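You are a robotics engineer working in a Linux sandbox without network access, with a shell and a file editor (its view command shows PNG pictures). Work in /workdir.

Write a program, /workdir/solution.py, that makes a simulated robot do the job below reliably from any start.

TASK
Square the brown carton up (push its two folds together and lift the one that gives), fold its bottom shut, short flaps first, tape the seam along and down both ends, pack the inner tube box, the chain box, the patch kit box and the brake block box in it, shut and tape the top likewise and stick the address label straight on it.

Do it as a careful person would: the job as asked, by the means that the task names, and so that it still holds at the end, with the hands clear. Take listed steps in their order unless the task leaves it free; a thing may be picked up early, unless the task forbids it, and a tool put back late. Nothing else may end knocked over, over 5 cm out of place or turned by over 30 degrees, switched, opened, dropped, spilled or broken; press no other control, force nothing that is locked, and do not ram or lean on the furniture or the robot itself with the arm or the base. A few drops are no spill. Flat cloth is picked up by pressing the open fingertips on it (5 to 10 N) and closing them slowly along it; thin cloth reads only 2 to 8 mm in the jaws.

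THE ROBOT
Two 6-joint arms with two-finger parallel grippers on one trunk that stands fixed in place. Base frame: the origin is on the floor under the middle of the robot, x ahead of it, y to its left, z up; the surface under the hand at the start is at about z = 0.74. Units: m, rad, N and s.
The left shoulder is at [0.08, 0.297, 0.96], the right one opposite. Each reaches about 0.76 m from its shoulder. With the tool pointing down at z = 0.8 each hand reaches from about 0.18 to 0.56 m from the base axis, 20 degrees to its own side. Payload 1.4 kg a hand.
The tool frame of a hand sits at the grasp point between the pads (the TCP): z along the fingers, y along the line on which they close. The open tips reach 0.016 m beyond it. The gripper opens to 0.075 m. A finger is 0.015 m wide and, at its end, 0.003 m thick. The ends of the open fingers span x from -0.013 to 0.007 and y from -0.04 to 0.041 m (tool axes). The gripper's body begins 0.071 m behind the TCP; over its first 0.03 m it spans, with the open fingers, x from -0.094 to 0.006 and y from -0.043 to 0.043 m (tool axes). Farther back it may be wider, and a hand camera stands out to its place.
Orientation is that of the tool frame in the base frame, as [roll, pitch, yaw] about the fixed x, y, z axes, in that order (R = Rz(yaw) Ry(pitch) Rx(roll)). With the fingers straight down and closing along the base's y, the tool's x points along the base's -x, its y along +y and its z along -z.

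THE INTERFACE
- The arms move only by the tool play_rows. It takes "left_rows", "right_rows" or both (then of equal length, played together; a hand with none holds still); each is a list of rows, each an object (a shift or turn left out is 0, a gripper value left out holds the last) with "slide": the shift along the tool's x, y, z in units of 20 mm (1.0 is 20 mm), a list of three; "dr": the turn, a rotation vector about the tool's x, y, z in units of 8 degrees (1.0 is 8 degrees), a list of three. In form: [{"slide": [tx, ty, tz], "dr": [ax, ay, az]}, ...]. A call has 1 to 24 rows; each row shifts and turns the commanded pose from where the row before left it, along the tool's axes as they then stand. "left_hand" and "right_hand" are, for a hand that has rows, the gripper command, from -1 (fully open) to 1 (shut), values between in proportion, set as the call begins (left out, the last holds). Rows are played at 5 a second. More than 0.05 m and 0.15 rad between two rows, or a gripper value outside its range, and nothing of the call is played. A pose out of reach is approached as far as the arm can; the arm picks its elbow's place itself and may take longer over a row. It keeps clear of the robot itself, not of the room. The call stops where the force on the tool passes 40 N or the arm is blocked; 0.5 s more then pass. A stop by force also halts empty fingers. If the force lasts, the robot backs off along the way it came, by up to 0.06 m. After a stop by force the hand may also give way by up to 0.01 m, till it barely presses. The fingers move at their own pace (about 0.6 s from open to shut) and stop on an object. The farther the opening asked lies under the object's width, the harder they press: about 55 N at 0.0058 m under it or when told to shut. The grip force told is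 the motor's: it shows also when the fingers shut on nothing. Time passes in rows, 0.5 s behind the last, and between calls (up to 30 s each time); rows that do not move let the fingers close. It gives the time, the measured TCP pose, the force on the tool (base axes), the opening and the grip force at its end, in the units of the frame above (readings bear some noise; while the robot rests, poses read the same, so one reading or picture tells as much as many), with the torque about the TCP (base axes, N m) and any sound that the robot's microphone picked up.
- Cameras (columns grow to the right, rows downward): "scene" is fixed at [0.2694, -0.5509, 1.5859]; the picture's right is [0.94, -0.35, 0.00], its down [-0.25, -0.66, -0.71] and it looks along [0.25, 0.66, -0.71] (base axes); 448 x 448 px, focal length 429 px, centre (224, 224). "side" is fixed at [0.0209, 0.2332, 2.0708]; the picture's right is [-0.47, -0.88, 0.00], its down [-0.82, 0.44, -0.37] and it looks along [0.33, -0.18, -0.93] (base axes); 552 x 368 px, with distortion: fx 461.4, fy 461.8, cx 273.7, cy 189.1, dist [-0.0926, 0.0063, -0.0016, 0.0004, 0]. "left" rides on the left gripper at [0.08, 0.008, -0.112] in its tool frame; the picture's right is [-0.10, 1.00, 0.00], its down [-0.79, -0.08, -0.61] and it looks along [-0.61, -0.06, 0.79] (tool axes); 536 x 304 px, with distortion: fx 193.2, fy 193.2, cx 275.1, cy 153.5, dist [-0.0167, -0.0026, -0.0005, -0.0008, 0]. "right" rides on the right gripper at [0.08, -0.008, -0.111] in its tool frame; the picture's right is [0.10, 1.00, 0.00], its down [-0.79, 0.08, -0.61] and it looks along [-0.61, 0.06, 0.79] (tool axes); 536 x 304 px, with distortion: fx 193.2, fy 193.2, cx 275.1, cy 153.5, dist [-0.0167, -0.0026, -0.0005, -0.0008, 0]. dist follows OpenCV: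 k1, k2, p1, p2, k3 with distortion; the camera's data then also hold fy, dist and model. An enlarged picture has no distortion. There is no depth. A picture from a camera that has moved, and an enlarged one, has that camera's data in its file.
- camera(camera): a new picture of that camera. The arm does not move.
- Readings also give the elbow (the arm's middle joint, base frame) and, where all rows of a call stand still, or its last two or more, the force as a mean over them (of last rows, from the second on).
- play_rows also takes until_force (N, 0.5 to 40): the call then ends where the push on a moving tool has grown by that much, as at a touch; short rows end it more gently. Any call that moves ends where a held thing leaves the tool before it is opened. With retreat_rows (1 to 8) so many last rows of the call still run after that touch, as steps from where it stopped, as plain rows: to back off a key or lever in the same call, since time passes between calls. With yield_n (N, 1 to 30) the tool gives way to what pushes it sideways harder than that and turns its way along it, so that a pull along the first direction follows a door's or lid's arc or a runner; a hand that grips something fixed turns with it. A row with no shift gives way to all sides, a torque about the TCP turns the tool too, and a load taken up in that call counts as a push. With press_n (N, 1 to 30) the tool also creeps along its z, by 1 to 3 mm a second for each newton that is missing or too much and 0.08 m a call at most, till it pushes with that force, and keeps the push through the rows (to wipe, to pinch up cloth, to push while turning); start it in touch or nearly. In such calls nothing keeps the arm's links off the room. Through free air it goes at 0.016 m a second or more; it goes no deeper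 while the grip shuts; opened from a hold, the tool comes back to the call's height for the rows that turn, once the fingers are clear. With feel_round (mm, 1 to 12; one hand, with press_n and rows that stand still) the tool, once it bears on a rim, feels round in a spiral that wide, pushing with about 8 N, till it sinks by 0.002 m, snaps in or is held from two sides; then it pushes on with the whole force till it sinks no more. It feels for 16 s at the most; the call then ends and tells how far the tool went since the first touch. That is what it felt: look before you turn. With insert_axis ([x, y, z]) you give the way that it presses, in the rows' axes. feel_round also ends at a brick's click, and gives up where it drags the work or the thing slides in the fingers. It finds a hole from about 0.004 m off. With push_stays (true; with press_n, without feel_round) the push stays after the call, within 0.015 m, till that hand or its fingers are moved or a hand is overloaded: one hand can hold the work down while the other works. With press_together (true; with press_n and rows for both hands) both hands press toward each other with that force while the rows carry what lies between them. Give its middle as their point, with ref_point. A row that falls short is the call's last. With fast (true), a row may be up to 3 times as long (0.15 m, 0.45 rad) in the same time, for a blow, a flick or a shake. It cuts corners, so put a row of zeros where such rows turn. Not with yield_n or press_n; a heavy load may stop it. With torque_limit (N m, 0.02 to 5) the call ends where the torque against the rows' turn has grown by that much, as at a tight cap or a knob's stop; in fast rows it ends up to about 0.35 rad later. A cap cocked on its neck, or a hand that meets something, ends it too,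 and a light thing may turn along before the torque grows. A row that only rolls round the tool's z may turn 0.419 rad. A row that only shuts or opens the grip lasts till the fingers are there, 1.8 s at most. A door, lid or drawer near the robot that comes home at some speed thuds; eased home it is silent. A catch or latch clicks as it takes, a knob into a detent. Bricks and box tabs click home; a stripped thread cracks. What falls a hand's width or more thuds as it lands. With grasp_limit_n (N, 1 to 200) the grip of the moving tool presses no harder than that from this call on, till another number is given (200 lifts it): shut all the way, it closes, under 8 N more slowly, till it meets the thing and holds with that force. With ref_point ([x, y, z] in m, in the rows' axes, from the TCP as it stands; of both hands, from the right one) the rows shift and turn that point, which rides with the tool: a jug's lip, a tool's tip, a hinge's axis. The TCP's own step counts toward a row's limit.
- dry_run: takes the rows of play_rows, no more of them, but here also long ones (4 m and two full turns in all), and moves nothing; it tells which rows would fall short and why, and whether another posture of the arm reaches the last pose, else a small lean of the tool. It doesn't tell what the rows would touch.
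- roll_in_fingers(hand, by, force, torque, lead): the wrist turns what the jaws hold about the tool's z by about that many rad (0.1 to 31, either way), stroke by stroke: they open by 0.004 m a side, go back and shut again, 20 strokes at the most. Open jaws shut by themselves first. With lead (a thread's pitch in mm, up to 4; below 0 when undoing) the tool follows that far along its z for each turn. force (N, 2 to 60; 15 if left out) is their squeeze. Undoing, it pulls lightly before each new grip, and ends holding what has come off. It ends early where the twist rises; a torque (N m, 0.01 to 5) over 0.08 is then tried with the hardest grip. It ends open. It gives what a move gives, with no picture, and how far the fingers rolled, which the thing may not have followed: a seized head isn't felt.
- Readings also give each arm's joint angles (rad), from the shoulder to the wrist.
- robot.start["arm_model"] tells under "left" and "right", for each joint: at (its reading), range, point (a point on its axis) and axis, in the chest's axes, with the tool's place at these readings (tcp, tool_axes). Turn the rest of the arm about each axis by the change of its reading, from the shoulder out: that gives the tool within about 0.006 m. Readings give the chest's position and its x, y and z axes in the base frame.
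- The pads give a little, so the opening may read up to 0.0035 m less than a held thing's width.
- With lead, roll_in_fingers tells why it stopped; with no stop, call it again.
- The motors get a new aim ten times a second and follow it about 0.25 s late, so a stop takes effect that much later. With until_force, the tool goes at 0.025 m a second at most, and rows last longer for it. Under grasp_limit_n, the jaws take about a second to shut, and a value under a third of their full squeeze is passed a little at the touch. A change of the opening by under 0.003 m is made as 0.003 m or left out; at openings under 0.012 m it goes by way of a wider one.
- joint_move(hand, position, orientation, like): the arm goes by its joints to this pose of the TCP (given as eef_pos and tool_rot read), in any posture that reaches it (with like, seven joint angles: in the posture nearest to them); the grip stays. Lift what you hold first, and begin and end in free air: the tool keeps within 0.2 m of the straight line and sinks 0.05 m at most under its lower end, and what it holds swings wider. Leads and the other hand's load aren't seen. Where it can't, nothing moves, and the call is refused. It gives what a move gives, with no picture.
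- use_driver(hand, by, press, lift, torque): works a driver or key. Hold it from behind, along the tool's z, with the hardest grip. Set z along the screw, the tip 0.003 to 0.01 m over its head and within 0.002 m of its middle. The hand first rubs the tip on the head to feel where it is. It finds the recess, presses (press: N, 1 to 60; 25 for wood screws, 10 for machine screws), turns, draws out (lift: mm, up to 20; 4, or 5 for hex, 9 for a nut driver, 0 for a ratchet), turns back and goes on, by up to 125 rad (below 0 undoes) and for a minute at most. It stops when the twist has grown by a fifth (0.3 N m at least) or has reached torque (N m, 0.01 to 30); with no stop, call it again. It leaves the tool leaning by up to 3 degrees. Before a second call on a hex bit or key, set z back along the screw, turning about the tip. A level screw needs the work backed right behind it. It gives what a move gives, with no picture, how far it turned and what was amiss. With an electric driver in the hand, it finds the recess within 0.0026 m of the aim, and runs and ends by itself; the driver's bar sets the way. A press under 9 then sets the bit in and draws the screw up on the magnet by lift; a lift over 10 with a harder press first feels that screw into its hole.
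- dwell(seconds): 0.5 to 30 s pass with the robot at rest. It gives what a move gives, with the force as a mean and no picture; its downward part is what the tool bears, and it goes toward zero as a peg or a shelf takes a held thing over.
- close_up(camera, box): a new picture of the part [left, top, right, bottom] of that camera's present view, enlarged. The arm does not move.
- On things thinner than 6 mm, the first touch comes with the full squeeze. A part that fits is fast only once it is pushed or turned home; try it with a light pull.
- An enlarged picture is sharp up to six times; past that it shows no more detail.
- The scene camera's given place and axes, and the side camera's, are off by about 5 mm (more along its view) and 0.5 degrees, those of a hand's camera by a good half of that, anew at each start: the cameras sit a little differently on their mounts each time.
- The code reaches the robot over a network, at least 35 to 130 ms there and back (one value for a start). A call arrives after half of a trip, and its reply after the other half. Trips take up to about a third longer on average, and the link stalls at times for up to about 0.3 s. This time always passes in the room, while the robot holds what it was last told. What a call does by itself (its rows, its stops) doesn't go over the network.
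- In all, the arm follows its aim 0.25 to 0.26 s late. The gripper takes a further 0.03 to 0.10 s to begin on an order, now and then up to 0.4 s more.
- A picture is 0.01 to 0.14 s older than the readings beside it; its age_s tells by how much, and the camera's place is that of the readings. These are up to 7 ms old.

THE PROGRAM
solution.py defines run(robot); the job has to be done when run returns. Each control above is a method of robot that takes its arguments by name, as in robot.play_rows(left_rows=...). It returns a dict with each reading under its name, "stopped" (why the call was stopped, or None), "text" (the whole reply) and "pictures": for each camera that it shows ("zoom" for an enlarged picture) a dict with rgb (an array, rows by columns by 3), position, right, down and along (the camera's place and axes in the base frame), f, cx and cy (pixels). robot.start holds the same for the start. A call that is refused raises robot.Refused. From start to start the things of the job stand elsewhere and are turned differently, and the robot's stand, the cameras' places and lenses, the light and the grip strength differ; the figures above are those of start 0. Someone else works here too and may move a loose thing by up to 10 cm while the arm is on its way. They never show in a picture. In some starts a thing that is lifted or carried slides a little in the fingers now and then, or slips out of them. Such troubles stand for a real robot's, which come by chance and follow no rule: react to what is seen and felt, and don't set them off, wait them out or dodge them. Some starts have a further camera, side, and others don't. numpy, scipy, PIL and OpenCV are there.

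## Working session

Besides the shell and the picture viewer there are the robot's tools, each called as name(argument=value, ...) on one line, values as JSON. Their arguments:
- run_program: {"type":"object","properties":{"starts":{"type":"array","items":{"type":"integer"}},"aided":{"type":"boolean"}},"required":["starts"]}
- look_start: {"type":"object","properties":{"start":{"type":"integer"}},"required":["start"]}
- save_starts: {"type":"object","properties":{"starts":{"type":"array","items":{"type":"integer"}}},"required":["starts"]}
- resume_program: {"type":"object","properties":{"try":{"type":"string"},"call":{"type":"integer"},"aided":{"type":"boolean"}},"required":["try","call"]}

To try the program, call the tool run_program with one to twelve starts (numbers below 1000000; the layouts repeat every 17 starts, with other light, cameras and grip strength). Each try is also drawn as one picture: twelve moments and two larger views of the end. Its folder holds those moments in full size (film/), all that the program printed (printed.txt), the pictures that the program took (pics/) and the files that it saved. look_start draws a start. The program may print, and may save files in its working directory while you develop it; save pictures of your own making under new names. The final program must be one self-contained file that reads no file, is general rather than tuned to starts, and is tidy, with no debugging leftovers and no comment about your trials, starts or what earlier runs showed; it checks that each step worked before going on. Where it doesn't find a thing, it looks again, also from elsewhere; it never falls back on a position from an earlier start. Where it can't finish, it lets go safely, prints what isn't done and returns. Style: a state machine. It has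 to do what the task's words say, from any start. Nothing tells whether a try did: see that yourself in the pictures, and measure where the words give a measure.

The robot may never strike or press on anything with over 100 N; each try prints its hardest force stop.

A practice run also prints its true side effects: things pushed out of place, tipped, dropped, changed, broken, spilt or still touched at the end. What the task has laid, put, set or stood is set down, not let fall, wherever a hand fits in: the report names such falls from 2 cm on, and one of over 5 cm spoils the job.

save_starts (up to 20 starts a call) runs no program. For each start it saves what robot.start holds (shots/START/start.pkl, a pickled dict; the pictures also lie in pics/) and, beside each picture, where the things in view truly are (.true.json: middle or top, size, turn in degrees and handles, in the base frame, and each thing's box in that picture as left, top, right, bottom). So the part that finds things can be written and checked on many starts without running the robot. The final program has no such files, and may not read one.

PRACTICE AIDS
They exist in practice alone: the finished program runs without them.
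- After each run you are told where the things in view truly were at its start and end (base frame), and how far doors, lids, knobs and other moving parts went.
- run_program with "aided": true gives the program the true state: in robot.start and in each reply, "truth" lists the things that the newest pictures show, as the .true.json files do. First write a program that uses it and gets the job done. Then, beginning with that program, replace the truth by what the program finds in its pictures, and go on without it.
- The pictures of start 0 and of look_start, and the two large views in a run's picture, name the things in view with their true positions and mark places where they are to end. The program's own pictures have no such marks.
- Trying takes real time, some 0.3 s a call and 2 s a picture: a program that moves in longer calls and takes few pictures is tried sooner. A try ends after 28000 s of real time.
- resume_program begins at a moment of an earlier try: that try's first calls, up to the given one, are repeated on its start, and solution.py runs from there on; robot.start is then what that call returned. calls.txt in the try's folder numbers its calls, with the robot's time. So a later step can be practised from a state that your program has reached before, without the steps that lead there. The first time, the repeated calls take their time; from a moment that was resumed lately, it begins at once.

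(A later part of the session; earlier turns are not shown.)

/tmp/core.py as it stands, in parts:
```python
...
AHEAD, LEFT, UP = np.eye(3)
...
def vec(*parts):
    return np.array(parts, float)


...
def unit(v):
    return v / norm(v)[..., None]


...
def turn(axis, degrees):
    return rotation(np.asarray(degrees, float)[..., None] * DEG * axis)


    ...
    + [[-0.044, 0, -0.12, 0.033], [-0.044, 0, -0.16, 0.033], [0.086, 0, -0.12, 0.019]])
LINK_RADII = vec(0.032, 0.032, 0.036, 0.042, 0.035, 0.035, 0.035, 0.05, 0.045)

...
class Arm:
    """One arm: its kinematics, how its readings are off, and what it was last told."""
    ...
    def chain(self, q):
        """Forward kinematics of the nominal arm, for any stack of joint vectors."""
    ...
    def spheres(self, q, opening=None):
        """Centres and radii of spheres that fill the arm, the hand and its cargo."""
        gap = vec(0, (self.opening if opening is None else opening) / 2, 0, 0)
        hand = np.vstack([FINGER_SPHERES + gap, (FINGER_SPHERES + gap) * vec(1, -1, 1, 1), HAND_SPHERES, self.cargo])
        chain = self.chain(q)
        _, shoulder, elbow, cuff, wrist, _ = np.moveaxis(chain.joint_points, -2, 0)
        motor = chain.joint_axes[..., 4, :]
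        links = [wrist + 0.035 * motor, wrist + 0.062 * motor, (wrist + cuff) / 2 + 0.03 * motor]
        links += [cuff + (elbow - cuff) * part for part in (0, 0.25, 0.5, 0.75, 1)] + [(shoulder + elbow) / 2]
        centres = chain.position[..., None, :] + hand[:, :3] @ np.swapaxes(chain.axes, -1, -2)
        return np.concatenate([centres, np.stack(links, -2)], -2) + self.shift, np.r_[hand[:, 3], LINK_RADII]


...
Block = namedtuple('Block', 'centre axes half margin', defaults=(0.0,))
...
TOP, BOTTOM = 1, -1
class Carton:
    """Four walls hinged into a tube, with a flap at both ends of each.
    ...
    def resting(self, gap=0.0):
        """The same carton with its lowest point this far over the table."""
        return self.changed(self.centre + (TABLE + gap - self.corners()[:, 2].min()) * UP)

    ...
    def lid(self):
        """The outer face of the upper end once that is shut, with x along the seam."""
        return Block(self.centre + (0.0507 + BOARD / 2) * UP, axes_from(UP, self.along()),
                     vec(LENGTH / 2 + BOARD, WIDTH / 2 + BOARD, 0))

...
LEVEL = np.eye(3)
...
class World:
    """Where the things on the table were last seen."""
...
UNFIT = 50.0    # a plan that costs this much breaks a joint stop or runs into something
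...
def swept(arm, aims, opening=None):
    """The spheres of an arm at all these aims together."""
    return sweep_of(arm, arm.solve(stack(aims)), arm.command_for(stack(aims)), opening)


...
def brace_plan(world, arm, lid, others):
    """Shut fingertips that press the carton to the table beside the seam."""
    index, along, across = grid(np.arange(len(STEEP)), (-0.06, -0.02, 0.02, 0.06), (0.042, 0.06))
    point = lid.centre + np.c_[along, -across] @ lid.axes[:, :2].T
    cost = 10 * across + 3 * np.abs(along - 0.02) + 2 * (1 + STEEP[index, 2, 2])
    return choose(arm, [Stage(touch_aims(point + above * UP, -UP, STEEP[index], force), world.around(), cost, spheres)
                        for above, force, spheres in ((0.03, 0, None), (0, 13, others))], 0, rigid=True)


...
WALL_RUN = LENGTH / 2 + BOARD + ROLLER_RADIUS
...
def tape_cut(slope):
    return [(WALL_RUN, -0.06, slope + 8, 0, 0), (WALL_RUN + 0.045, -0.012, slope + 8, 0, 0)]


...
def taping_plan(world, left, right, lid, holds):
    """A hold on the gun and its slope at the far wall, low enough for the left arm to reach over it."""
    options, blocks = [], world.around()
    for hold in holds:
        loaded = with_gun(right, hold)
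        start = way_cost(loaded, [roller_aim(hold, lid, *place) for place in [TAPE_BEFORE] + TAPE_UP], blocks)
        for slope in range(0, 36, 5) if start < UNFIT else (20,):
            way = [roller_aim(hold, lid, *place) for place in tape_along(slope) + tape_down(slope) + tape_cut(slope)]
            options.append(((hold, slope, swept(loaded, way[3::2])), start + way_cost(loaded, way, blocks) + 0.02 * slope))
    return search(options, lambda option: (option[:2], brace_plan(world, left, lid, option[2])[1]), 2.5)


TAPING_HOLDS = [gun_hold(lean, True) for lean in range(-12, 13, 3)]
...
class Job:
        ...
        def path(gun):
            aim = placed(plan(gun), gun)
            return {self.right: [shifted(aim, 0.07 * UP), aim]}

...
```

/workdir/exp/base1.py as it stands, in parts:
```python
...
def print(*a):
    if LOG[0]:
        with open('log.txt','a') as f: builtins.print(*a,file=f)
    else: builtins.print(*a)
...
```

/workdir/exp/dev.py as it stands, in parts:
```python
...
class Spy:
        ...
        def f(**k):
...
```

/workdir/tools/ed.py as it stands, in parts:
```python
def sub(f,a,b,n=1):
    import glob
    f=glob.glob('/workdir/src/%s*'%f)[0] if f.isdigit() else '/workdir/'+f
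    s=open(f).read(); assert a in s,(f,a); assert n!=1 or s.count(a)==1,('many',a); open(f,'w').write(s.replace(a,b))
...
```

```bash
cd /workdir; cat exp/dev.py exp/why.py exp/aid.py exp/drive.py tools/job.sh tools/mock.py tools/res.sh tools/ed.py; cat /tmp/dry.py /tmp/map.py
```

```text
# ---- dev helpers
import pickle, builtins, traceback, time
np.set_printoptions(precision=3, suppress=True, linewidth=170)
def log(*a,**k):
    with open('log.txt','a') as f: builtins.print(*a,file=f,**k)
class Spy:
    def __init__(s,robot,n=0):
        s.r=robot; s.start=robot.start; s.Refused=robot.Refused; s.n=n; s.truth={}; s.now={}; s.see(robot.start)
    def see(s,r):
        if r.get('truth'): s.now={t['name']:t for t in r['truth']}; s.truth.update(s.now)
    def __getattr__(s,name):
        def f(**k):
            s.n+=1
            try: r=getattr(s.r,name)(**k)
            except s.Refused as e: log('   #%d refused'%s.n,e); raise
            s.see(r)
            known=('time_s','left_','right_','chest','left joints','right joints','stops so far','hardest press','stopped')
            ex=[l for l in r['text'].split('\n') if l and not l.startswith(known) and 'times; it has' not in l and l!='taken']
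            if (ex or r['stopped']) and name!='dry_run': log('   #%d'%s.n,r['stopped'],ex)
            return r
        return f
NAMES=('left','back','right','front')
def true_carton(T,C):
    th=C.corner; fl={}
    for n in('left','right'):
        if 'brown carton %s wall'%n in T: th=T['brown carton %s wall'%n]['now']
    if 'brown carton back wall' in T: th=180-T['brown carton back wall']['now']
    for i,n in enumerate(NAMES):
        for e,en in((TOP,'top'),(BOTTOM,'bottom')):
            t=T.get('brown carton %s %s flap'%(n,en))
            if t: fl[i,e]=t['now']
    mk=lambda x:C.changed(x[:3],rotation(x[3:])@C.axes,th,fl)
    def res(x):
        c=mk(x); o=[]
        for i,n in enumerate(NAMES):
            t=T.get('brown carton'+('' if n=='front' else ' %s wall'%n))
            if t: o+=list(c.wall(i).centre-t['centre'])
            for e,en in((TOP,'top'),(BOTTOM,'bottom')):
                t=T.get('brown carton %s %s flap'%(n,en))
                if t: o+=list(c.hinge(i,e)-t['pivot'])
        return np.r_[o,1e-4*x[3:],1e-4*(x[:3]-C.centre)]
    best=None
    for x0 in(ZERO,vec(0,1.5,0),vec(0,-1.5,0),vec(3,0,0),vec(0,0,3)):
        r=least_squares(res,np.r_[C.centre,x0])
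        if best is None or r.cost<best.cost: best=r
        if r.cost<1e-4: break
    return mk(best.x)
def cstr(C): return '%s yaw %.0f/%.0f z %s th %.0f '%(C.centre,bearing(C.axes[:,0]),np.arcsin(C.axes[2,0])/DEG,C.axes[:,2].round(2),C.corner)+' '.join('%s%d=%.0f'%('TB'[e<0],i,a) for (i,e),a in C.flaps.items() if abs(a)>2)
def astr(H,arm):
    m=arm.measured(arm.aim.at)
    return '%s %s err %s dq %s F %s w %.4f'%(arm.name[0],m.point,np.round((m.point-arm.aim.point)*1e3).astype(int),((arm.sent-arm.read)/DEG).round(1),arm.push(arm.aim.at).round(1),H.width(arm))
MOCK=False
class Unp(pickle.Unpickler):
    def find_class(s,m,n):
        return globals()[n] if n in globals() and not m.startswith(('numpy','scipy','builtins','collections')) else super().find_class(m,n)
def plain(o):
    "strip our classes, so that pickle need not import this module"
    t=type(o)
    if t.__name__ in globals() and globals()[t.__name__] is t and t.__module__==plain.__module__:
        return ('#',t.__name__,plain(tuple(o)) if isinstance(o,tuple) else plain(o.__dict__))
    if t is dict: return {k:plain(v) for k,v in o.items()}
    if t in(list,tuple): return t(plain(v) for v in o)
    return o
def rich(o):
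    t=type(o)
    if t is tuple and len(o)==3 and isinstance(o[0],str) and o[0]=='#':
        c=globals()[o[1]]
        if issubclass(c,tuple): return c(*rich(o[2]))
        x=c.__new__(c); x.__dict__.update(rich(o[2]))
        if o[1]=='Hands': x.arms=(x.left,x.right)
        return x
    if t is dict: return {k:rich(v) for k,v in o.items()}
    if t in(list,tuple): return t(rich(v) for v in o)
    return o
def load_state(f): return rich(pickle.load(open(f,'rb')))
class Dev:
    "experiment context"
    def __init__(s,robot,state):
        d=load_state(state) if state else dict(n=0,truth={},cams=robot.start['pictures'],C=(vec(.4,-.12,.746),np.array([[0,0,1.],[1,0,0],[0,1,0]]),2*DEG)); s.robot=Spy(robot,d['n'])
        if 'H' in d: s.__dict__.update(d); s.H.robot=s.robot; s.robot.truth={**d['truth'],**s.robot.truth}
        else:
            s.H=Hands(s.robot); s.cams=d['cams']; c=d.get('C') or (vec(.4,-.12,.8),np.array([[0,0,1.],[1,0,0],[0,1,0]]),1.5); s.C=Carton(c[0],c[1],c[2]/DEG); s.robot.truth={**d['truth'],**s.robot.truth}
            CAL={'right':(vec(-.6,-.1,-.1,-1.2,2.1,-1.2)*DEG,vec(-.002,-.002,0)),'left':(vec(.6,.1,-.2,2.9,-1.3,-1.4)*DEG,vec(.014,.004,0))}
            for a in s.H.arms:
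                a.offset,a.shift=CAL[a.name]; s.H.restart(a); a.sent=a.wanted=a.joints(*d['sent'][a.name]) if 'sent' in d else a.read; a.opening=s.H.width(a)
                if state and 'sent' not in d and not MOCK: s.robot.joint_move(hand=a.name,position=list(robot.start[a.name+'_eef_pos']),orientation=list(robot.start[a.name+'_tool_rot']))
    def save(s):
        r=s.robot; s.H.robot=None; d={k:v for k,v in s.__dict__.items() if k!='robot'}; d.update(n=r.n,truth=r.truth)
        pickle.dump(plain(d),open('state%d.pkl'%r.n,'wb')); s.H.robot=r; log('saved',r.n)
    def tell(s,tag='',*arms):
        s.C=true_carton(s.robot.now,s.C); log('#%d'%s.robot.n,tag,cstr(s.C))
        for a in arms: log('      ',astr(s.H,a))
        for n,t in s.robot.now.items():
            if not any(k in n for k in('carton','box','label','gun','sheet')): log('    ',{k:v for k,v in t.items() if 'box' not in k})
        return s.C
    def zoom(s,c,X,size):
        if c not in s.cams or c in('left','right'): s.cams[c]=s.robot.camera(camera=c)['pictures'][c]
        p=s.cams[c]; d=X-p['position']; z=d@p['along']; u=vec(p['cx']+p['f']*(d@p['right'])/z,p['cy']+p['f']*(d@p['down'])/z); H,W=p['rgb'].shape[:2]
        half=min(H/2,size/2*p['f']/z); hw=half*W/H; u[0]=np.clip(u[0],hw,W-hw); u[1]=np.clip(u[1],half,H-half)
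        return s.robot.close_up(camera=c,box=[int(u[0]-hw),int(u[1]-half),int(u[0]+hw),int(u[1]+half)])['pictures']['zoom']
    def look(s,X=None,size=.45):
        for c in('scene','side'): s.zoom(c,s.C.centre+.04*UP if X is None else X,size)
    def room(s,gun=True):
        I=np.eye(3); T=s.robot.truth
        B=[Block(vec(.7,0,.64),I,vec(.5,1,.1),.003),Block(vec(-.1,0,.45),I,vec(.235,.42,.45),.015),Block(vec(.4,.57,1),I,vec(1,.1,1),.03),Block(vec(.8,-.12,.9),I,vec(.16,.22,.17),.01)]
        for n,t in T.items():
            if n.endswith(' box') or 'feeder' in n or (gun and 'gun' in n): B.append(Block(vec(*t['centre']),turn(UP,t['yaw']),vec(*t['size'])/2,.005))
        return B
def poke(n,t,roll,pit=0):
    "tool leaning t from the wall plane into horizontal direction n; roll 0: camera toward the wall, 180: outward"
    z=n*np.sin(t*DEG)-UP*np.cos(t*DEG); return turn(n,pit)@axes_from(z,n*np.cos(t*DEG)+UP*np.sin(t*DEG))@turn(UP,roll)
def touch(p,n,A,F=0): return Aim(p,A,TIP_CORNERS[np.argmax(n@A@TIP_CORNERS.T)],F*n)
def inflap(C,side,end,arm):
    f=C.flap(side,end); return np.round((arm.measured(arm.aim.at).point-C.hinge(side,end))@f.axes*1e3).astype(int)
def inwall(C,side,arm):
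    f=C.wall(side); m=arm.measured(arm.aim.at); return '%s az %.0f lean %.0f F %.1f'%(np.round((m.point-f.centre)@f.axes*1e3).astype(int),bearing(-f.axes[:,0]@m.axes),np.arccos(-m.axes[:,2]@f.axes[:,0])/DEG,-arm.push()@f.axes[:,0])


_choose=choose; _way_cost=way_cost; WHY=[]
def explain(arm,stages,aims,opening,cost):
    o=[]
    for i,(s,a) in enumerate(zip(stages,aims)):
        q=arm.solve(a); c=arm.command_for(a); sp=arm.spheres(q,opening)
        if joint_slack(c)<.03: o.append('%d:joints%s'%(i,(c/DEG).round().astype(int)))
        tl=arm.spheres(c,opening)[0]-arm.shift; O=s.others
        for k,P,B,o2 in [(b.centre.round(2),sp[0],[b],None) for b in s.blocks]+[('trunk*',tl,TRUNK,None)]+([('arm',sp[0],[],(O.true,O.radii+.01)),('arm*',tl,[],(O.told,O.radii+.015))] if O else []):
            g=clearance(P[:,None],sp[1][:,None],B,o2)
            if g.min()<0: o.append('%d:%s sph%d/%d %.0fmm'%(i,k,g.argmin(),len(g),1e3*g.min()))
    WHY.append('%s %s %.0f of %d: %s'%(__import__('sys')._getframe(2).f_code.co_name,arm.name,cost,len(stages),'; '.join(o[:6])))
def choose(arm,stages,opening=None,rigid=False):
    aims,cost=_choose(arm,stages,opening,rigid)
    if cost>=UNFIT: explain(arm,stages,aims,opening,cost)
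    return aims,cost
def way_cost(arm,aims,blocks,opening=None,others=None):
    cost=_way_cost(arm,aims,blocks,opening,others)
    if cost>=UNFIT and (len(WHY)<3 or MOCK): explain(arm,[Stage(a,blocks,0,others) for a in aims],aims,opening,cost)
    return cost


# ---- dev: eyes from the truth, start 14
CAM = vec(.08, .008, -.112)
class Eyes:
    def __init__(s,hands,world): s.hands,s.world=hands,world
    def survey(s):
        H,W=s.hands,s.world; T=H.robot.truth
        CAL={'right':(vec(-.6,-.1,-.1,-1.2,2.1,-1.2)*DEG,vec(-.002,-.002,0)),'left':(vec(.6,.1,-.2,2.9,-1.3,-1.4)*DEG,vec(.014,.004,0))}
        for a in H.arms: a.offset,a.shift=CAL[a.name]; H.restart(a)
        W.carton=Carton(vec(.4,-.12,.746),np.array([[0,0,1.],[1,0,0],[0,1,0]]),2); s.find_carton()
        W.gun=Block(vec(.448,-.433,.769),turn(UP,5),GUN_HALF)
        for n,(c,y) in zip(BOX_SIZES,(((.32,.155),2),((.298,.248),59),((.45,.15),-93),((.423,.265),-76))): W.boxes[n]=Block(vec(*c,TABLE+BOX_SIZES[n][2]/2),turn(UP,y),BOX_SIZES[n]/2)
        W.label=Block(vec(.575,.19,.815),LEVEL,LABEL_HALF); W.feeder=moved(Block(FEEDER,LEVEL,FEEDER_HALF,.004),ORIGIN,W.label)
        W.table=Block(vec(.235+.325,-.13,.74),LEVEL,vec(.325,.6,0))
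        W.sign=Block(vec(.66+.14,-.12,.88),turn(LEFT,45),vec(.01,.23,.2),.01); W.walls=[Block(vec(.4,.57,1),LEVEL,vec(1,.1,1),.03)]
        s.cams={k:{a:b for a,b in v.items()} for k,v in H.robot.start['pictures'].items()}
    def view(s,arm,X,direction,dist):
        cam=vec(.08,.008*arm.side,-.112); al=unit(vec(-.61,-.06*arm.side,.79)); B=s.world.everything()
        offs=np.array([unit(al+k*vec(-.79,0,-.61)+j*LEFT) for k in(-.3,0) for j in(-.4,0,.4)]); i,j=grid(np.arange(len(ATTITUDES)),np.arange(len(offs)))
        A=ATTITUDES[i]; v=dot(A,offs[j][:,None,:]); ok=v@unit(direction)>.7
        P=best_of([choose(arm,[Stage(Aim(X,A[ok],cam+dist*offs[j][ok]),[b._replace(margin=b.margin+.015) for b in B],8*(1-v[ok]@unit(direction)),s.hands.spheres_of_other(arm))],None,True)],'look')
        s.hands.travel(arm,P[0],B)
    def find_carton(s,*arms,expected=()):
        W=s.world; e=expected[0] if len(expected) else W.carton
        W.carton=e if MOCK else true_carton(s.hands.robot.now,e)
        if not MOCK:
            log('#%d'%s.hands.robot.n,sys._getframe(1).f_code.co_name,cstr(W.carton),'off %.0f'%(1e3*apart(e,W.carton)))
            for a in s.hands.arms:
                if a.aim.force.any() or len(a.cargo): log('      ',astr(s.hands,a))
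        return W.carton
    def find_tape(s):
        C=s.world.carton; X=C.centre+.11*C.along()+.02*UP; s.view(s.hands.left,X,-C.along()-.6*UP,.25); s.zoom('left',X,.25)
    def thing(s,name,old):
        t=s.hands.robot.now.get(name)
        if MOCK or not t: return old
        log('#%d'%s.hands.robot.n,name,t['centre'],t['yaw'],t['tilt'],'exp',old.centre,round(bearing(old.axes[:,0])))
        return old._replace(centre=vec(*t['centre']),axes=turn(UP,t['yaw']))
    def find_gun(s,*arms): s.world.gun=s.thing('red tape gun',s.world.gun); return s.world.gun
    def find_box(s,name,*arms): b=s.world.boxes[name]=s.thing(name,s.world.boxes.get(name,ORIGIN)); return b
    def zoom(s,c,X,size):
        if not MOCK: s.robot=s.hands.robot; Dev.zoom(s,c,X,size); del s.robot


import sys
def save_job(J,state):
    if MOCK: return
    r=J.hands.robot; J.hands.robot=None
    d=dict(n=r.n,truth=r.truth,state=state,H=J.hands,W=J.world,E={k:v for k,v in J.eyes.__dict__.items() if k not in('hands','world')},J={k:v for k,v in J.__dict__.items() if k not in('hands','left','right','world','eyes')})
    pickle.dump(plain(d),open('state%d.pkl'%r.n,'wb')); J.hands.robot=r
def make_job(robot,path=None):
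    if not path:
        J=Job(Spy(robot)); J.eyes.survey(); return J,'lay_gun_ready'
    d=load_state(path); J=Job.__new__(Job); J.__dict__.update(d['J']); J.hands,J.world=d['H'],d['W']; J.left,J.right=J.hands.arms
    J.hands.robot=r=Spy(robot,d['n']); r.truth={**d['truth'],**r.truth}
    J.eyes=Eyes.__new__(Eyes); J.eyes.__dict__.update(d['E'],hands=J.hands,world=J.world)
    return J,d['state']
def drive(robot,path=None,until=None,count=99,state=None):
    J,st=make_job(robot,path); state=getattr(J,state or st)
    if MOCK:
        Hands.width=lambda H,a:{'take_gun':.022,'pinch':.0026}.get(sys._getframe(2).f_code.co_name) or 2*getattr(sys._getframe(2).f_locals.get('box'),'half',ZERO)[1]
    while state and count:
        log('=== #%d %s t=%.0f cpu=%.0f'%(J.hands.robot.n,state.__name__,J.hands.reply['time_s'],time.process_time()),cstr(J.world.carton) if MOCK else ''); count-=1; WHY.clear()
        try: state=state()
        except Trouble as e:
            log('TROUBLE',e,'#%d'%J.hands.robot.n,[f.name+':%d'%f.lineno for f in traceback.extract_tb(e.__traceback__)[1:]],*(WHY[::max(1,len(WHY)//12)] if MOCK else WHY[-3:]),*[astr(J.hands,a) for a in J.hands.arms],sep='\n'); J.eyes.find_carton(); J.eyes.zoom('scene',J.world.carton.centre,.5); J.eyes.zoom('side',J.world.carton.centre,.5); break
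        save_job(J,state and state.__name__)
        if state and state.__name__==until: break
    log('=== end #%d'%J.hands.robot.n)
    return J
#!/bin/bash
# tools/job.sh "python args of drive" [more files]
cd /workdir; A="$1"; shift; cat src/*.py exp/dev.py exp/why.py exp/aid.py exp/drive.py > solution.py; echo "def run(robot): drive(robot,$A)" >> solution.py; cat /dev/null "$@" >> solution.py; python3 -m py_compile solution.py
"runs solution.py against an ideal robot without physics: tools/mock.py state.pkl|start"
import sys,os,pickle,time; sys.path.insert(0,'/workdir')
import solution as S
from solution import *
import __main__
arg=sys.argv[1]
if arg.isdigit(): st=pickle.load(open('/workdir/shots/%s/start.pkl'%arg,'rb'))
else:
    d=load_state(os.path.abspath(arg)); st=d['last'] if 'last' in d else d['H'].reply
os.chdir('/tmp'); open('log.txt','w')
class R:
    class Refused(Exception): pass
    def __init__(s):
        s.start=s.last=dict(st); s.rows=0; s.calls=0
        s.pose={h:(np.array(st[h+'_eef_pos']),Rotation.from_euler('xyz',st[h+'_tool_rot']).as_matrix()) for h in('left','right')}
        if not arg.isdigit():
            if 'sent' in d: s.pose=dict(d['sent'])
            else: s.pose={a.name:a.chain(a.sent)[:2] for a in d['H'].arms}
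    def play_rows(s,**k):
        r=dict(s.last); r['stopped']=None; r['text']=''; s.calls+=1; s.rows+=max(len(k.get(h+'_rows',[])) for h in s.pose)
        for h in s.pose:
            p,A=s.pose[h]
            for w in k.get(h+'_rows',[]):
                assert norm(vec(*w['slide']))*.02<=.05 and norm(vec(*w['dr']))*8*DEG<=.15,w
                p=p+A@vec(*w['slide'])*.02; A=A@rotation(vec(*w['dr'])*8*DEG)
            s.pose[h]=p,A; r[h+'_eef_pos']=p; r[h+'_tool_rot']=Rotation.from_matrix(A).as_euler('xyz')
            if h+'_hand' in k: r[h+'_gripper_width']=(1-k[h+'_hand'])/2*.075
        s.last=r; return r
    def dwell(s,**k): return s.last
    camera=dwell
for n in('look','zoom','save'): setattr(Dev,n,lambda *a,**k:None)
S.log=print; S.MOCK=True
r=R(); t=time.time(); run(r); print('mock ok: %d calls %d rows ~%.0f s, cpu %.1f'%(r.calls,r.rows,r.rows*.2+r.calls*.7,time.time()-t))
#!/bin/bash
cd /workdir; L=$(tools/last.sh); rm -f view/a.png; echo $L; cat $L/log.txt; tail -5 $L/printed.txt; python3 tools/mont.py view/a.png ${1:-3} ${2:-1} $(ls $L/pics/*.png 2>/dev/null | grep -v /000_) 2>/dev/null
def sub(f,a,b,n=1):
    import glob
    f=glob.glob('/workdir/src/%s*'%f)[0] if f.isdigit() else '/workdir/'+f
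    s=open(f).read(); assert a in s,(f,a); assert n!=1 or s.count(a)==1,('many',a); open(f,'w').write(s.replace(a,b))
def between(f,a,b,new):
    import glob
    f=glob.glob('/workdir/src/%s*'%f)[0] if f.isdigit() else '/workdir/'+f
    s=open(f).read(); i=s.index(a); j=s.index(b,i+1) if b else len(s); open(f,'w').write(s[:i]+new+s[j:])
import sys,re,pickle; sys.path.insert(0,'/tmp')
from core import *
L,R=Arm('left'),Arm('right'); D=sum((pickle.load(open('/workdir/runs/%s_start14/dry.pkl'%r,'rb')) for r in('075','078')),[])
QL,QR,Y=[],[],[]
for ql,Q,t in D:
    m=re.search(r'row (\d+): ([^;)]*)(?:; short by ([\d.]+) m and ([\d.]+))?',t); i=int(m.group(1))-1 if m else 24
    for k in range(max(0,i-5),i): QL.append(ql); QR.append(Q[k]); Y.append(1)
    if m and 'other arm' in m.group(2) and i>0 and norm(R.chain(Q[i]).position-R.chain(Q[i-1]).position)<.04: QL.append(ql); QR.append(Q[i]); Y.append(-1)
QL,QR,Y=map(np.array,(QL,QR,Y)); print(len(Y),(Y<0).sum())
def sph(arm,q,p,op):
    c,r=arm.spheres(q,op); c,r=c[:,:36],r[:36].copy(); ch=arm.chain(q); _,sh,el,cu,wr,_=np.moveaxis(ch.joint_points,-2,0); mo=ch.joint_axes[:,4]; ac=ch.joint_axes[:,1]
    up=np.cross(unit(cu-el),ac); r[:22]+=p[12]; r[22:]+=p[13]
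    P=[wr+.03*mo,wr+p[0]*mo,(wr+cu)/2+p[1]*mo,cu]+[cu+(el-cu)*k+up*k*p[2] for k in(.2,.4,.6,.8,.95)]+[el]+[el+(sh-el)*k for k in(.2,.4,.6,.8)]
    return np.concatenate([c,np.stack(P,1)],1),np.r_[r,p[3],p[4],p[5],p[6],[p[7]]*4,p[8],p[9],[p[10]]*4]
def gap(p):
    a,ra=sph(R,QR,p,.02); b,rb=sph(L,QL,p,0)
    return (np.sqrt(np.maximum((a*a).sum(-1)[:,:,None]+(b*b).sum(-1)[:,None]-2*a@b.transpose(0,2,1),0))-ra[:,None]-rb).min((1,2))
p0=vec(.062,.03,.06,.032,.032,.036,.042,.035,.035,.05,.04,0,0,0)
r=least_squares(lambda p:np.r_[np.maximum(.002-Y*gap(p),0)*np.where(Y<0,2,1),.1*(p-p0)],p0,loss='soft_l1',f_scale=.005); p=r.x; print(p.round(3)); g=gap(p)
print('failing: gap pct',np.percentile(g[Y<0],[50,90,97,100]).round(3),'ok:',np.percentile(g[Y>0],[0,1,5,20]).round(3))
import sys,time; sys.path.insert(0,'/tmp')
from core import *
L,R=Arm('left'),Arm('right'); W=World(); W.walls=[Block(vec(.4,.55,1),LEVEL,vec(1,.1,1),.03)]
end=int(sys.argv[1]); XS=np.arange(.33,.46,.03)
mk=lambda x,y,u:Carton(vec(x,y,.8),turn(UP,u)@turn(AHEAD,180*(end==BOTTOM)),88,{(s,e):90*(end==TOP and e==BOTTOM) for s in range(4) for e in(1,-1)}).resting()
print('end      ',XS.round(2)); f=lambda c:' x ' if c>=UNFIT else '%3.0f'%c
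for u in(82,88,94,100):
  for y in(-.17,-.14,-.11,-.08,-.05):
    print('%3d'%u,'%5.2f'%y,*[f(taping_plan(W,L,R,mk(x,y,u).lid(),TAPING_HOLDS)[1])+'/'+f(min(shutting_cost(W,L,R,mk(x,y,u),k) for k in(1,3))) for x in XS],flush=True)
```

```bash
cd /workdir/tools; python3 - <<'EOF'
from ed import *
sub('10',"LINK_RADII = vec(0.032, 0.032, 0.036, 0.042, 0.035, 0.035, 0.035, 0.05, 0.045)",
"LINK_RADII = vec(0.032, 0.036, 0.05, 0.038, 0.044, 0.044, 0.044, 0.044, 0.046, 0.035, 0.035)")
sub('10',"""        links = [wrist + 0.035 * motor, wrist + 0.062 * motor, (wrist + cuff) / 2 + 0.03 * motor]
        links += [cuff + (elbow - cuff) * part for part in (0, 0.25, 0.5, 0.75, 1)] + [(shoulder + elbow) / 2]
""","""        knuckle = elbow + 0.09 * np.cross(unit(cuff - elbow), chain.joint_axes[..., 1, :])
        links = [wrist + 0.03 * motor, wrist + 0.067 * motor, (wrist + cuff) / 2 + 0.037 * motor]
        links += [cuff + (knuckle - cuff) * part for part in (0, 0.2, 0.4, 0.6, 0.8)]
        links += [elbow + (shoulder - elbow) * part for part in (0, 0.3, 0.6)]
""")
EOF
cd ..; cat src/*.py exp/why.py > /tmp/core.py; echo MOCK=False >> /tmp/core.py; export OMP_NUM_THREADS=1; (time python3 /tmp/map.py -1 > /tmp/m1.txt) & python3 /tmp/map.py 1 > /tmp/m2.txt; wait; paste /tmp/m1.txt /tmp/m2.txt
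```

```text
end       [0.33 0.36 0.39 0.42 0.45]	end       [0.33 0.36 0.39 0.42 0.45]
 82 -0.17   4/ 11  x / 11  x / x   x / x   x / x 	 82 -0.17  x / 12   4/ 12  x / 12  x / 12  x / 14
 82 -0.14   3/ 10   3/ 10   2/ 11   4/ 12  x / x 	 82 -0.14  x / 12   5/ 12   5/ 12  x / 12  x / 13
 82 -0.11   4/ 10   3/ 10  x / 11  x / 11  x / 12	 82 -0.11  x / 12   7/ 12  x / 12  x / 13  x / 13
 82 -0.08  x / 11  x / 11  x / 13  x / 14  x / 14	 82 -0.08  x / 11  x / 11  x / 11  x / 11  x / 13
 82 -0.05  x / 11  x / 11  x / 11  x / x   x / x 	 82 -0.05  x / 11  x / 11  x / 11  x / 11  x / 12
 88 -0.17  x / x   x / x   x / x   x / x   x / x 	 88 -0.17  x / 13  x / 13   4/ 13  x / 13  x / x 
 88 -0.14  x / 11  x / x    2/ 12   2/ x   x / x 	 88 -0.14  x / 13   5/ 13   4/ 13   3/ 13  x / 14
 88 -0.11  x / 10  x / 11   2/ 11   3/ 12   3/ x 	 88 -0.11  x / 13  x / 13   3/ 13   3/ 13   4/ 13
 88 -0.08  x / 11  x / 11   3/ 11   3/ 11  x / 13	 88 -0.08  x / 14  x / 13   4/ 13   5/ 13  x / 14
 88 -0.05  x / 11  x / 11  x / 11  x / 11  x / 14	 88 -0.05  x / 14  x / 14  x / 14  x / 14  x / 14
 94 -0.17  x / x   x / x   x / x   x / x   x / x 	 94 -0.17  x / 14  x / 14  x / 15  x / x   x / x 
 94 -0.14  x / x   x / x   x / x   x / x   x / x 	 94 -0.14  x / 14  x / 13  x / 14   3/ x    2/ x 
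 94 -0.11  x / x   x / x   x / x    2/ x    2/ x 	 94 -0.11  x / 14  x / 13   5/ 13   2/ 14   2/ x 
 94 -0.08  x / 11  x / 11  x / x    3/ x    3/ x 	 94 -0.08  x / 13  x / 13  x / 13   3/ 13   4/ 14
 94 -0.05  x / 11  x / 11  x / 11  x / x   x / x 	 94 -0.05  x / 13  x / 13  x / 13   7/ 13  x / 14
100 -0.17  x / x   x / x   x / x   x / x   x / x 	100 -0.17  x / 15  x / x   x / x   x / x   x / x 
100 -0.14  x / x   x / x   x / x   x / x   x / x 	100 -0.14  x / 14  x / x   x / x   x / x   x / x 
100 -0.11  x / x   x / x   x / x   x / x   x / x 	100 -0.11  x / 13  x / 14  x / x   x / x   x / x 
100 -0.08  x / x   x / x   x / x   x / x   x / x 	100 -0.08  x / 13  x / 13  x / 13  x / x    3/ x 
100 -0.05  x / x   x / x   x / x   x / x   x / x 	100 -0.05  x / 13  x / 13  x / 13  x / 14  x / x 
real	2m26.410s
user	2m16.792s
sys	0m7.885s
```

```bash
cd /workdir; ls runs | tail -5; ls exp
```

```text
074_start14
075_start14
076_start14
077_start14
078_start14
aid.py
base0.py
base1.py
calfit.py
calfit2.py
dev.py
drive.py
e1.py
e10.py
e11.py
e12.py
e13.py
e14.py
e15.py
e16.py
e17.py
e18.py
e19.py
e2.py
e20.py
e21.py
e22.py
e23.py
e24.py
e25.py
e26.py
e27.py
e28.py
e29.py
e3.py
e30.py
e31.py
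e32.py
e33.py
e34.py
e35.py
e4.py
e5.py
e6.py
e7.py
e8.py
e9.py
gunrect.py
lay.py
lib1.py
lib2.py
why.py
```

```bash
cd /workdir; export OMP_NUM_THREADS=1; tools/job.sh "'/workdir/runs/073_start14/state85.pkl','pack',state='tape'"; python3 tools/mock.py runs/073_start14/state85.pkl
```

```text
=== #85 tape t=194 cpu=0 [ 0.394 -0.082  0.871] yaw 85/-0 z [ 0. -0. -1.] th 88 B0=90 B1=90 B2=90 T3=2 B3=90
TROUBLE
no posture serves to tape the seam
#85
['tape:1294', 'best_of:538']
taping_plan right 59 of 10: 9:joints[ 73  89  13 -16 -67 -86]
taping_plan right 59 of 10: 9:joints[ 73  87  13 -16 -70 -83]
taping_plan right 76 of 10: 4:joints[ 72  87  13 -13 -72 -86]; 5:joints[ 72  89  13 -14 -72 -87]; 6:joints[ 72  89  13 -13 -76 -88]; 9:joints[ 73  86  13 -14 -73 -82]
taping_plan right 91 of 10: 3:joints[ 72  86  19 -18 -74 -85]; 4:joints[ 72  89  13 -13 -75 -89]; 5:joints[ 72  90  13 -14 -75 -91]; 6:joints[ 72  91  13 -13 -79 -91]; 7:joints[ 72  93  13 -17 -79 -85]; 8:joints[ 72  93  13 -18 -75 -84]
taping_plan right 59 of 10: 9:joints[ 71  77  13  -7 -75 -59]
taping_plan right 75 of 10: 4:joints[ 71  72  25  -8 -77 -64]; 5:joints[ 71  74  24  -8 -77 -66]; 6:joints[ 71  74  25  -6 -81 -69]; 9:joints[ 72  77  13  -1 -78 -57]
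taping_plan right 92 of 10: 3:joints[ 71  81  13  -3 -80 -66]; 4:joints[ 72  82  13  -1 -81 -71]; 5:joints[ 72  83  13  -2 -81 -72]; 6:joints[ 71  83  13   0 -84 -74]; 7:joints[ 71  85  13   0 -84 -64]; 8:joints[ 71  85  13  -3 -80 -62]
taping_plan right 97 of 10: 2:joints[ 71  86  13  -9 -82 -77]; 3:joints[ 72  86  13  -9 -83 -76]; 4:joints[ 72  86  13  -6 -84 -81]; 5:joints[ 72  88  13  -7 -84 -82]; 6:joints[ 72  88  13  -6 -88 -83]; 7:joints[ 71  89  13  -1 -87 -70]
taping_plan right 81 of 10: 3:joints[ 70  63  27  15 -79 -34]; 4:joints[ 70  70  13  24 -81 -37]; 5:joints[ 70  72  13  23 -82 -38]; 6:joints[ 70  72  13  27 -85 -42]; 9:joints[ 71  70  13  28 -82 -27]
taping_plan right 97 of 10: 2:joints[ 70  73  13  27 -82 -35]; 3:joints[ 71  74  13  28 -82 -33]; 4:joints[ 71  74  13  32 -85 -36]; 5:joints[ 71  75  13  31 -85 -37]; 6:joints[ 71  75  13  35 -89 -40]; 7:joints[ 70  77  13  37 -87 -30]
taping_plan right 97 of 10: 2:joints[ 70  77  13  34 -85 -33]; 3:joints[ 71  77  13  38 -86 -29]; 4:joints[ 71  77  13  44 -89 -30]; 5:joints[ 71  78  13  44 -90 -31]; 6:joints[ 71  79  13  48 -92 -33]; 7:joints[ 71  80  14  51 -90 -21]
brace_plan left 80 of 2: 1:arm sph44/47 -7mm; 1:arm* sph41/47 -9mm
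l [ 0.383 -0.005  0.919] err [-6  3 -7] dq [0.2 1.2 1.4 2.1 3.2 0.5] F [  1.1   0.5 -11.6] w 0.0000
r [ 0.406 -0.243  0.946] err [ 0  0 -1] dq [-0.  -0.  -0.4  1.5  0.6 -0.7] F [-1.8 -0.3 -0.6] w 0.0000
=== end #85
mock ok: 0 calls 0 rows ~0 s, cpu 1.6
```

```bash
cd /workdir/tools; python3 - <<'EOF'
from ed import *
sub('35',"(-0.06, -0.02, 0.02, 0.06), (0.042, 0.06))","(-0.06, -0.02, 0.02, 0.06), (-0.048, 0.048))")
sub('35',"cost = 10 * across + 3 * np.abs(along - 0.02)","cost = 3 * np.abs(along - 0.02)")
sub('35',"(WALL_RUN + 0.045, -0.012, slope + 8, 0, 0)]","(WALL_RUN + 0.012, -0.055, 42, 0, 0), (WALL_RUN + 0.05, -0.03, 56, 0, 0)]")
sub('35',"swept(loaded, way[3::2])","swept(loaded, way[3:8:2])")
EOF
cd ..; cat src/*.py exp/why.py > /tmp/core.py; echo MOCK=False >> /tmp/core.py; export OMP_NUM_THREADS=1; cat > /tmp/map2.py <<'EOF'
import sys,time; sys.path.insert(0,'/tmp')
from core import *
L,R=Arm('left'),Arm('right'); W=World(); W.walls=[Block(vec(.4,.55,1),LEVEL,vec(1,.1,1),.03)]
end=int(sys.argv[1]); XS=np.arange(.30,.49,.03)
mk=lambda x,y,u:Carton(vec(x,y,.8),turn(UP,u)@turn(AHEAD,180*(end==BOTTOM)),88,{(s,e):90*(end==TOP and e==BOTTOM) for s in range(4) for e in(1,-1)}).resting()
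print('end      ',XS.round(2)); f=lambda c:' x ' if c>=UNFIT else '%3.0f'%c
for u in(76,82,88,94):
  for y in(-.2,-.17,-.14,-.11,-.08,-.05):
    print('%3d'%u,'%5.2f'%y,*[f(taping_plan(W,L,R,mk(x,y,u).lid(),TAPING_HOLDS)[1])+' ' for x in XS],flush=True)
EOF
(time python3 /tmp/map2.py -1 > /tmp/m1.txt) & python3 /tmp/map2.py 1 > /tmp/m2.txt; wait; paste /tmp/m1.txt /tmp/m2.txt
```

```text
end       [0.3  0.33 0.36 0.39 0.42 0.45 0.48]	end       [0.3  0.33 0.36 0.39 0.42 0.45 0.48]
 76 -0.20  x    x    x     2    2    3    2 	 76 -0.20  x    x    x     4    2    3    3 
 76 -0.17   4    3    2    1    2    1    2 	 76 -0.17  x    x    x     2    3    3   x  
 76 -0.14   3    2    1    0    0    2   x  	 76 -0.14  x    x    x     3    3   x    x  
 76 -0.11  x     2    1    2    2   x    x  	 76 -0.11  x    x     5    3    4   x    x  
 76 -0.08  x     4    2    3    4   x    x  	 76 -0.08  x    x     4    4   x    x    x  
 76 -0.05  x    x    x    x    x    x    x  	 76 -0.05  x    x    x    x    x    x    x  
 82 -0.20   4    2    2    2    2    2   x  	 82 -0.20  x    x     4    3    2    2    2 
 82 -0.17   3    1    1    2    1    1    2 	 82 -0.17  x    x     3    2    1    1    1 
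 82 -0.14   3    1    1    0    0    1    1 	 82 -0.14  x    x     3    2    1    2    2 
 82 -0.11   3    1    1    0    0    1    2 	 82 -0.11  x    x     3    2    1   x    x  
 82 -0.08   3    1    1    2    1    2   x  	 82 -0.08  x    x     3    2    3   x    x  
 82 -0.05  x    x     3    2    3   x    x  	 82 -0.05  x    x     3   x    x    x    x  
 88 -0.20   3    2    2    2    2    2   x  	 88 -0.20  x    x    x     2    2    2    2 
 88 -0.17   3    2    1    1    1    1    1 	 88 -0.17  x    x     3    2    1    1    1 
 88 -0.14  x     2    1    1    1    1    1 	 88 -0.14  x    x     3    1    1    1    1 
 88 -0.11  x     2    1    0    0    1    1 	 88 -0.11  x    x     3    1    1    1    1 
 88 -0.08  x     1    1    0    0    1    1 	 88 -0.08  x    x     2    1    1    2    2 
 88 -0.05  x     2    1    1    1    3    3 	 88 -0.05  x    x     3    2    2    3   x  
 94 -0.20   2    2    1    1    1   x    x  	 94 -0.20  x    x    x    x     3    2   x  
 94 -0.17   2    2    1    1    1    1    1 	 94 -0.17  x    x     4    3    2    1    1 
 94 -0.14  x     3    2    1    1    1    1 	 94 -0.14  x    x    x     2    1    1    1 
 94 -0.11  x    x     2    1    1    1    1 	 94 -0.11  x    x     4    2    0    0    0 
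 94 -0.08  x    x     2    1    0    0    0 	 94 -0.08  x    x     3    2    0    1    1 
 94 -0.05  x    x     2    1    0    1    1 	 94 -0.05  x    x     3    2    1    2    2 
real	1m25.586s
user	1m18.802s
sys	0m6.264s
```

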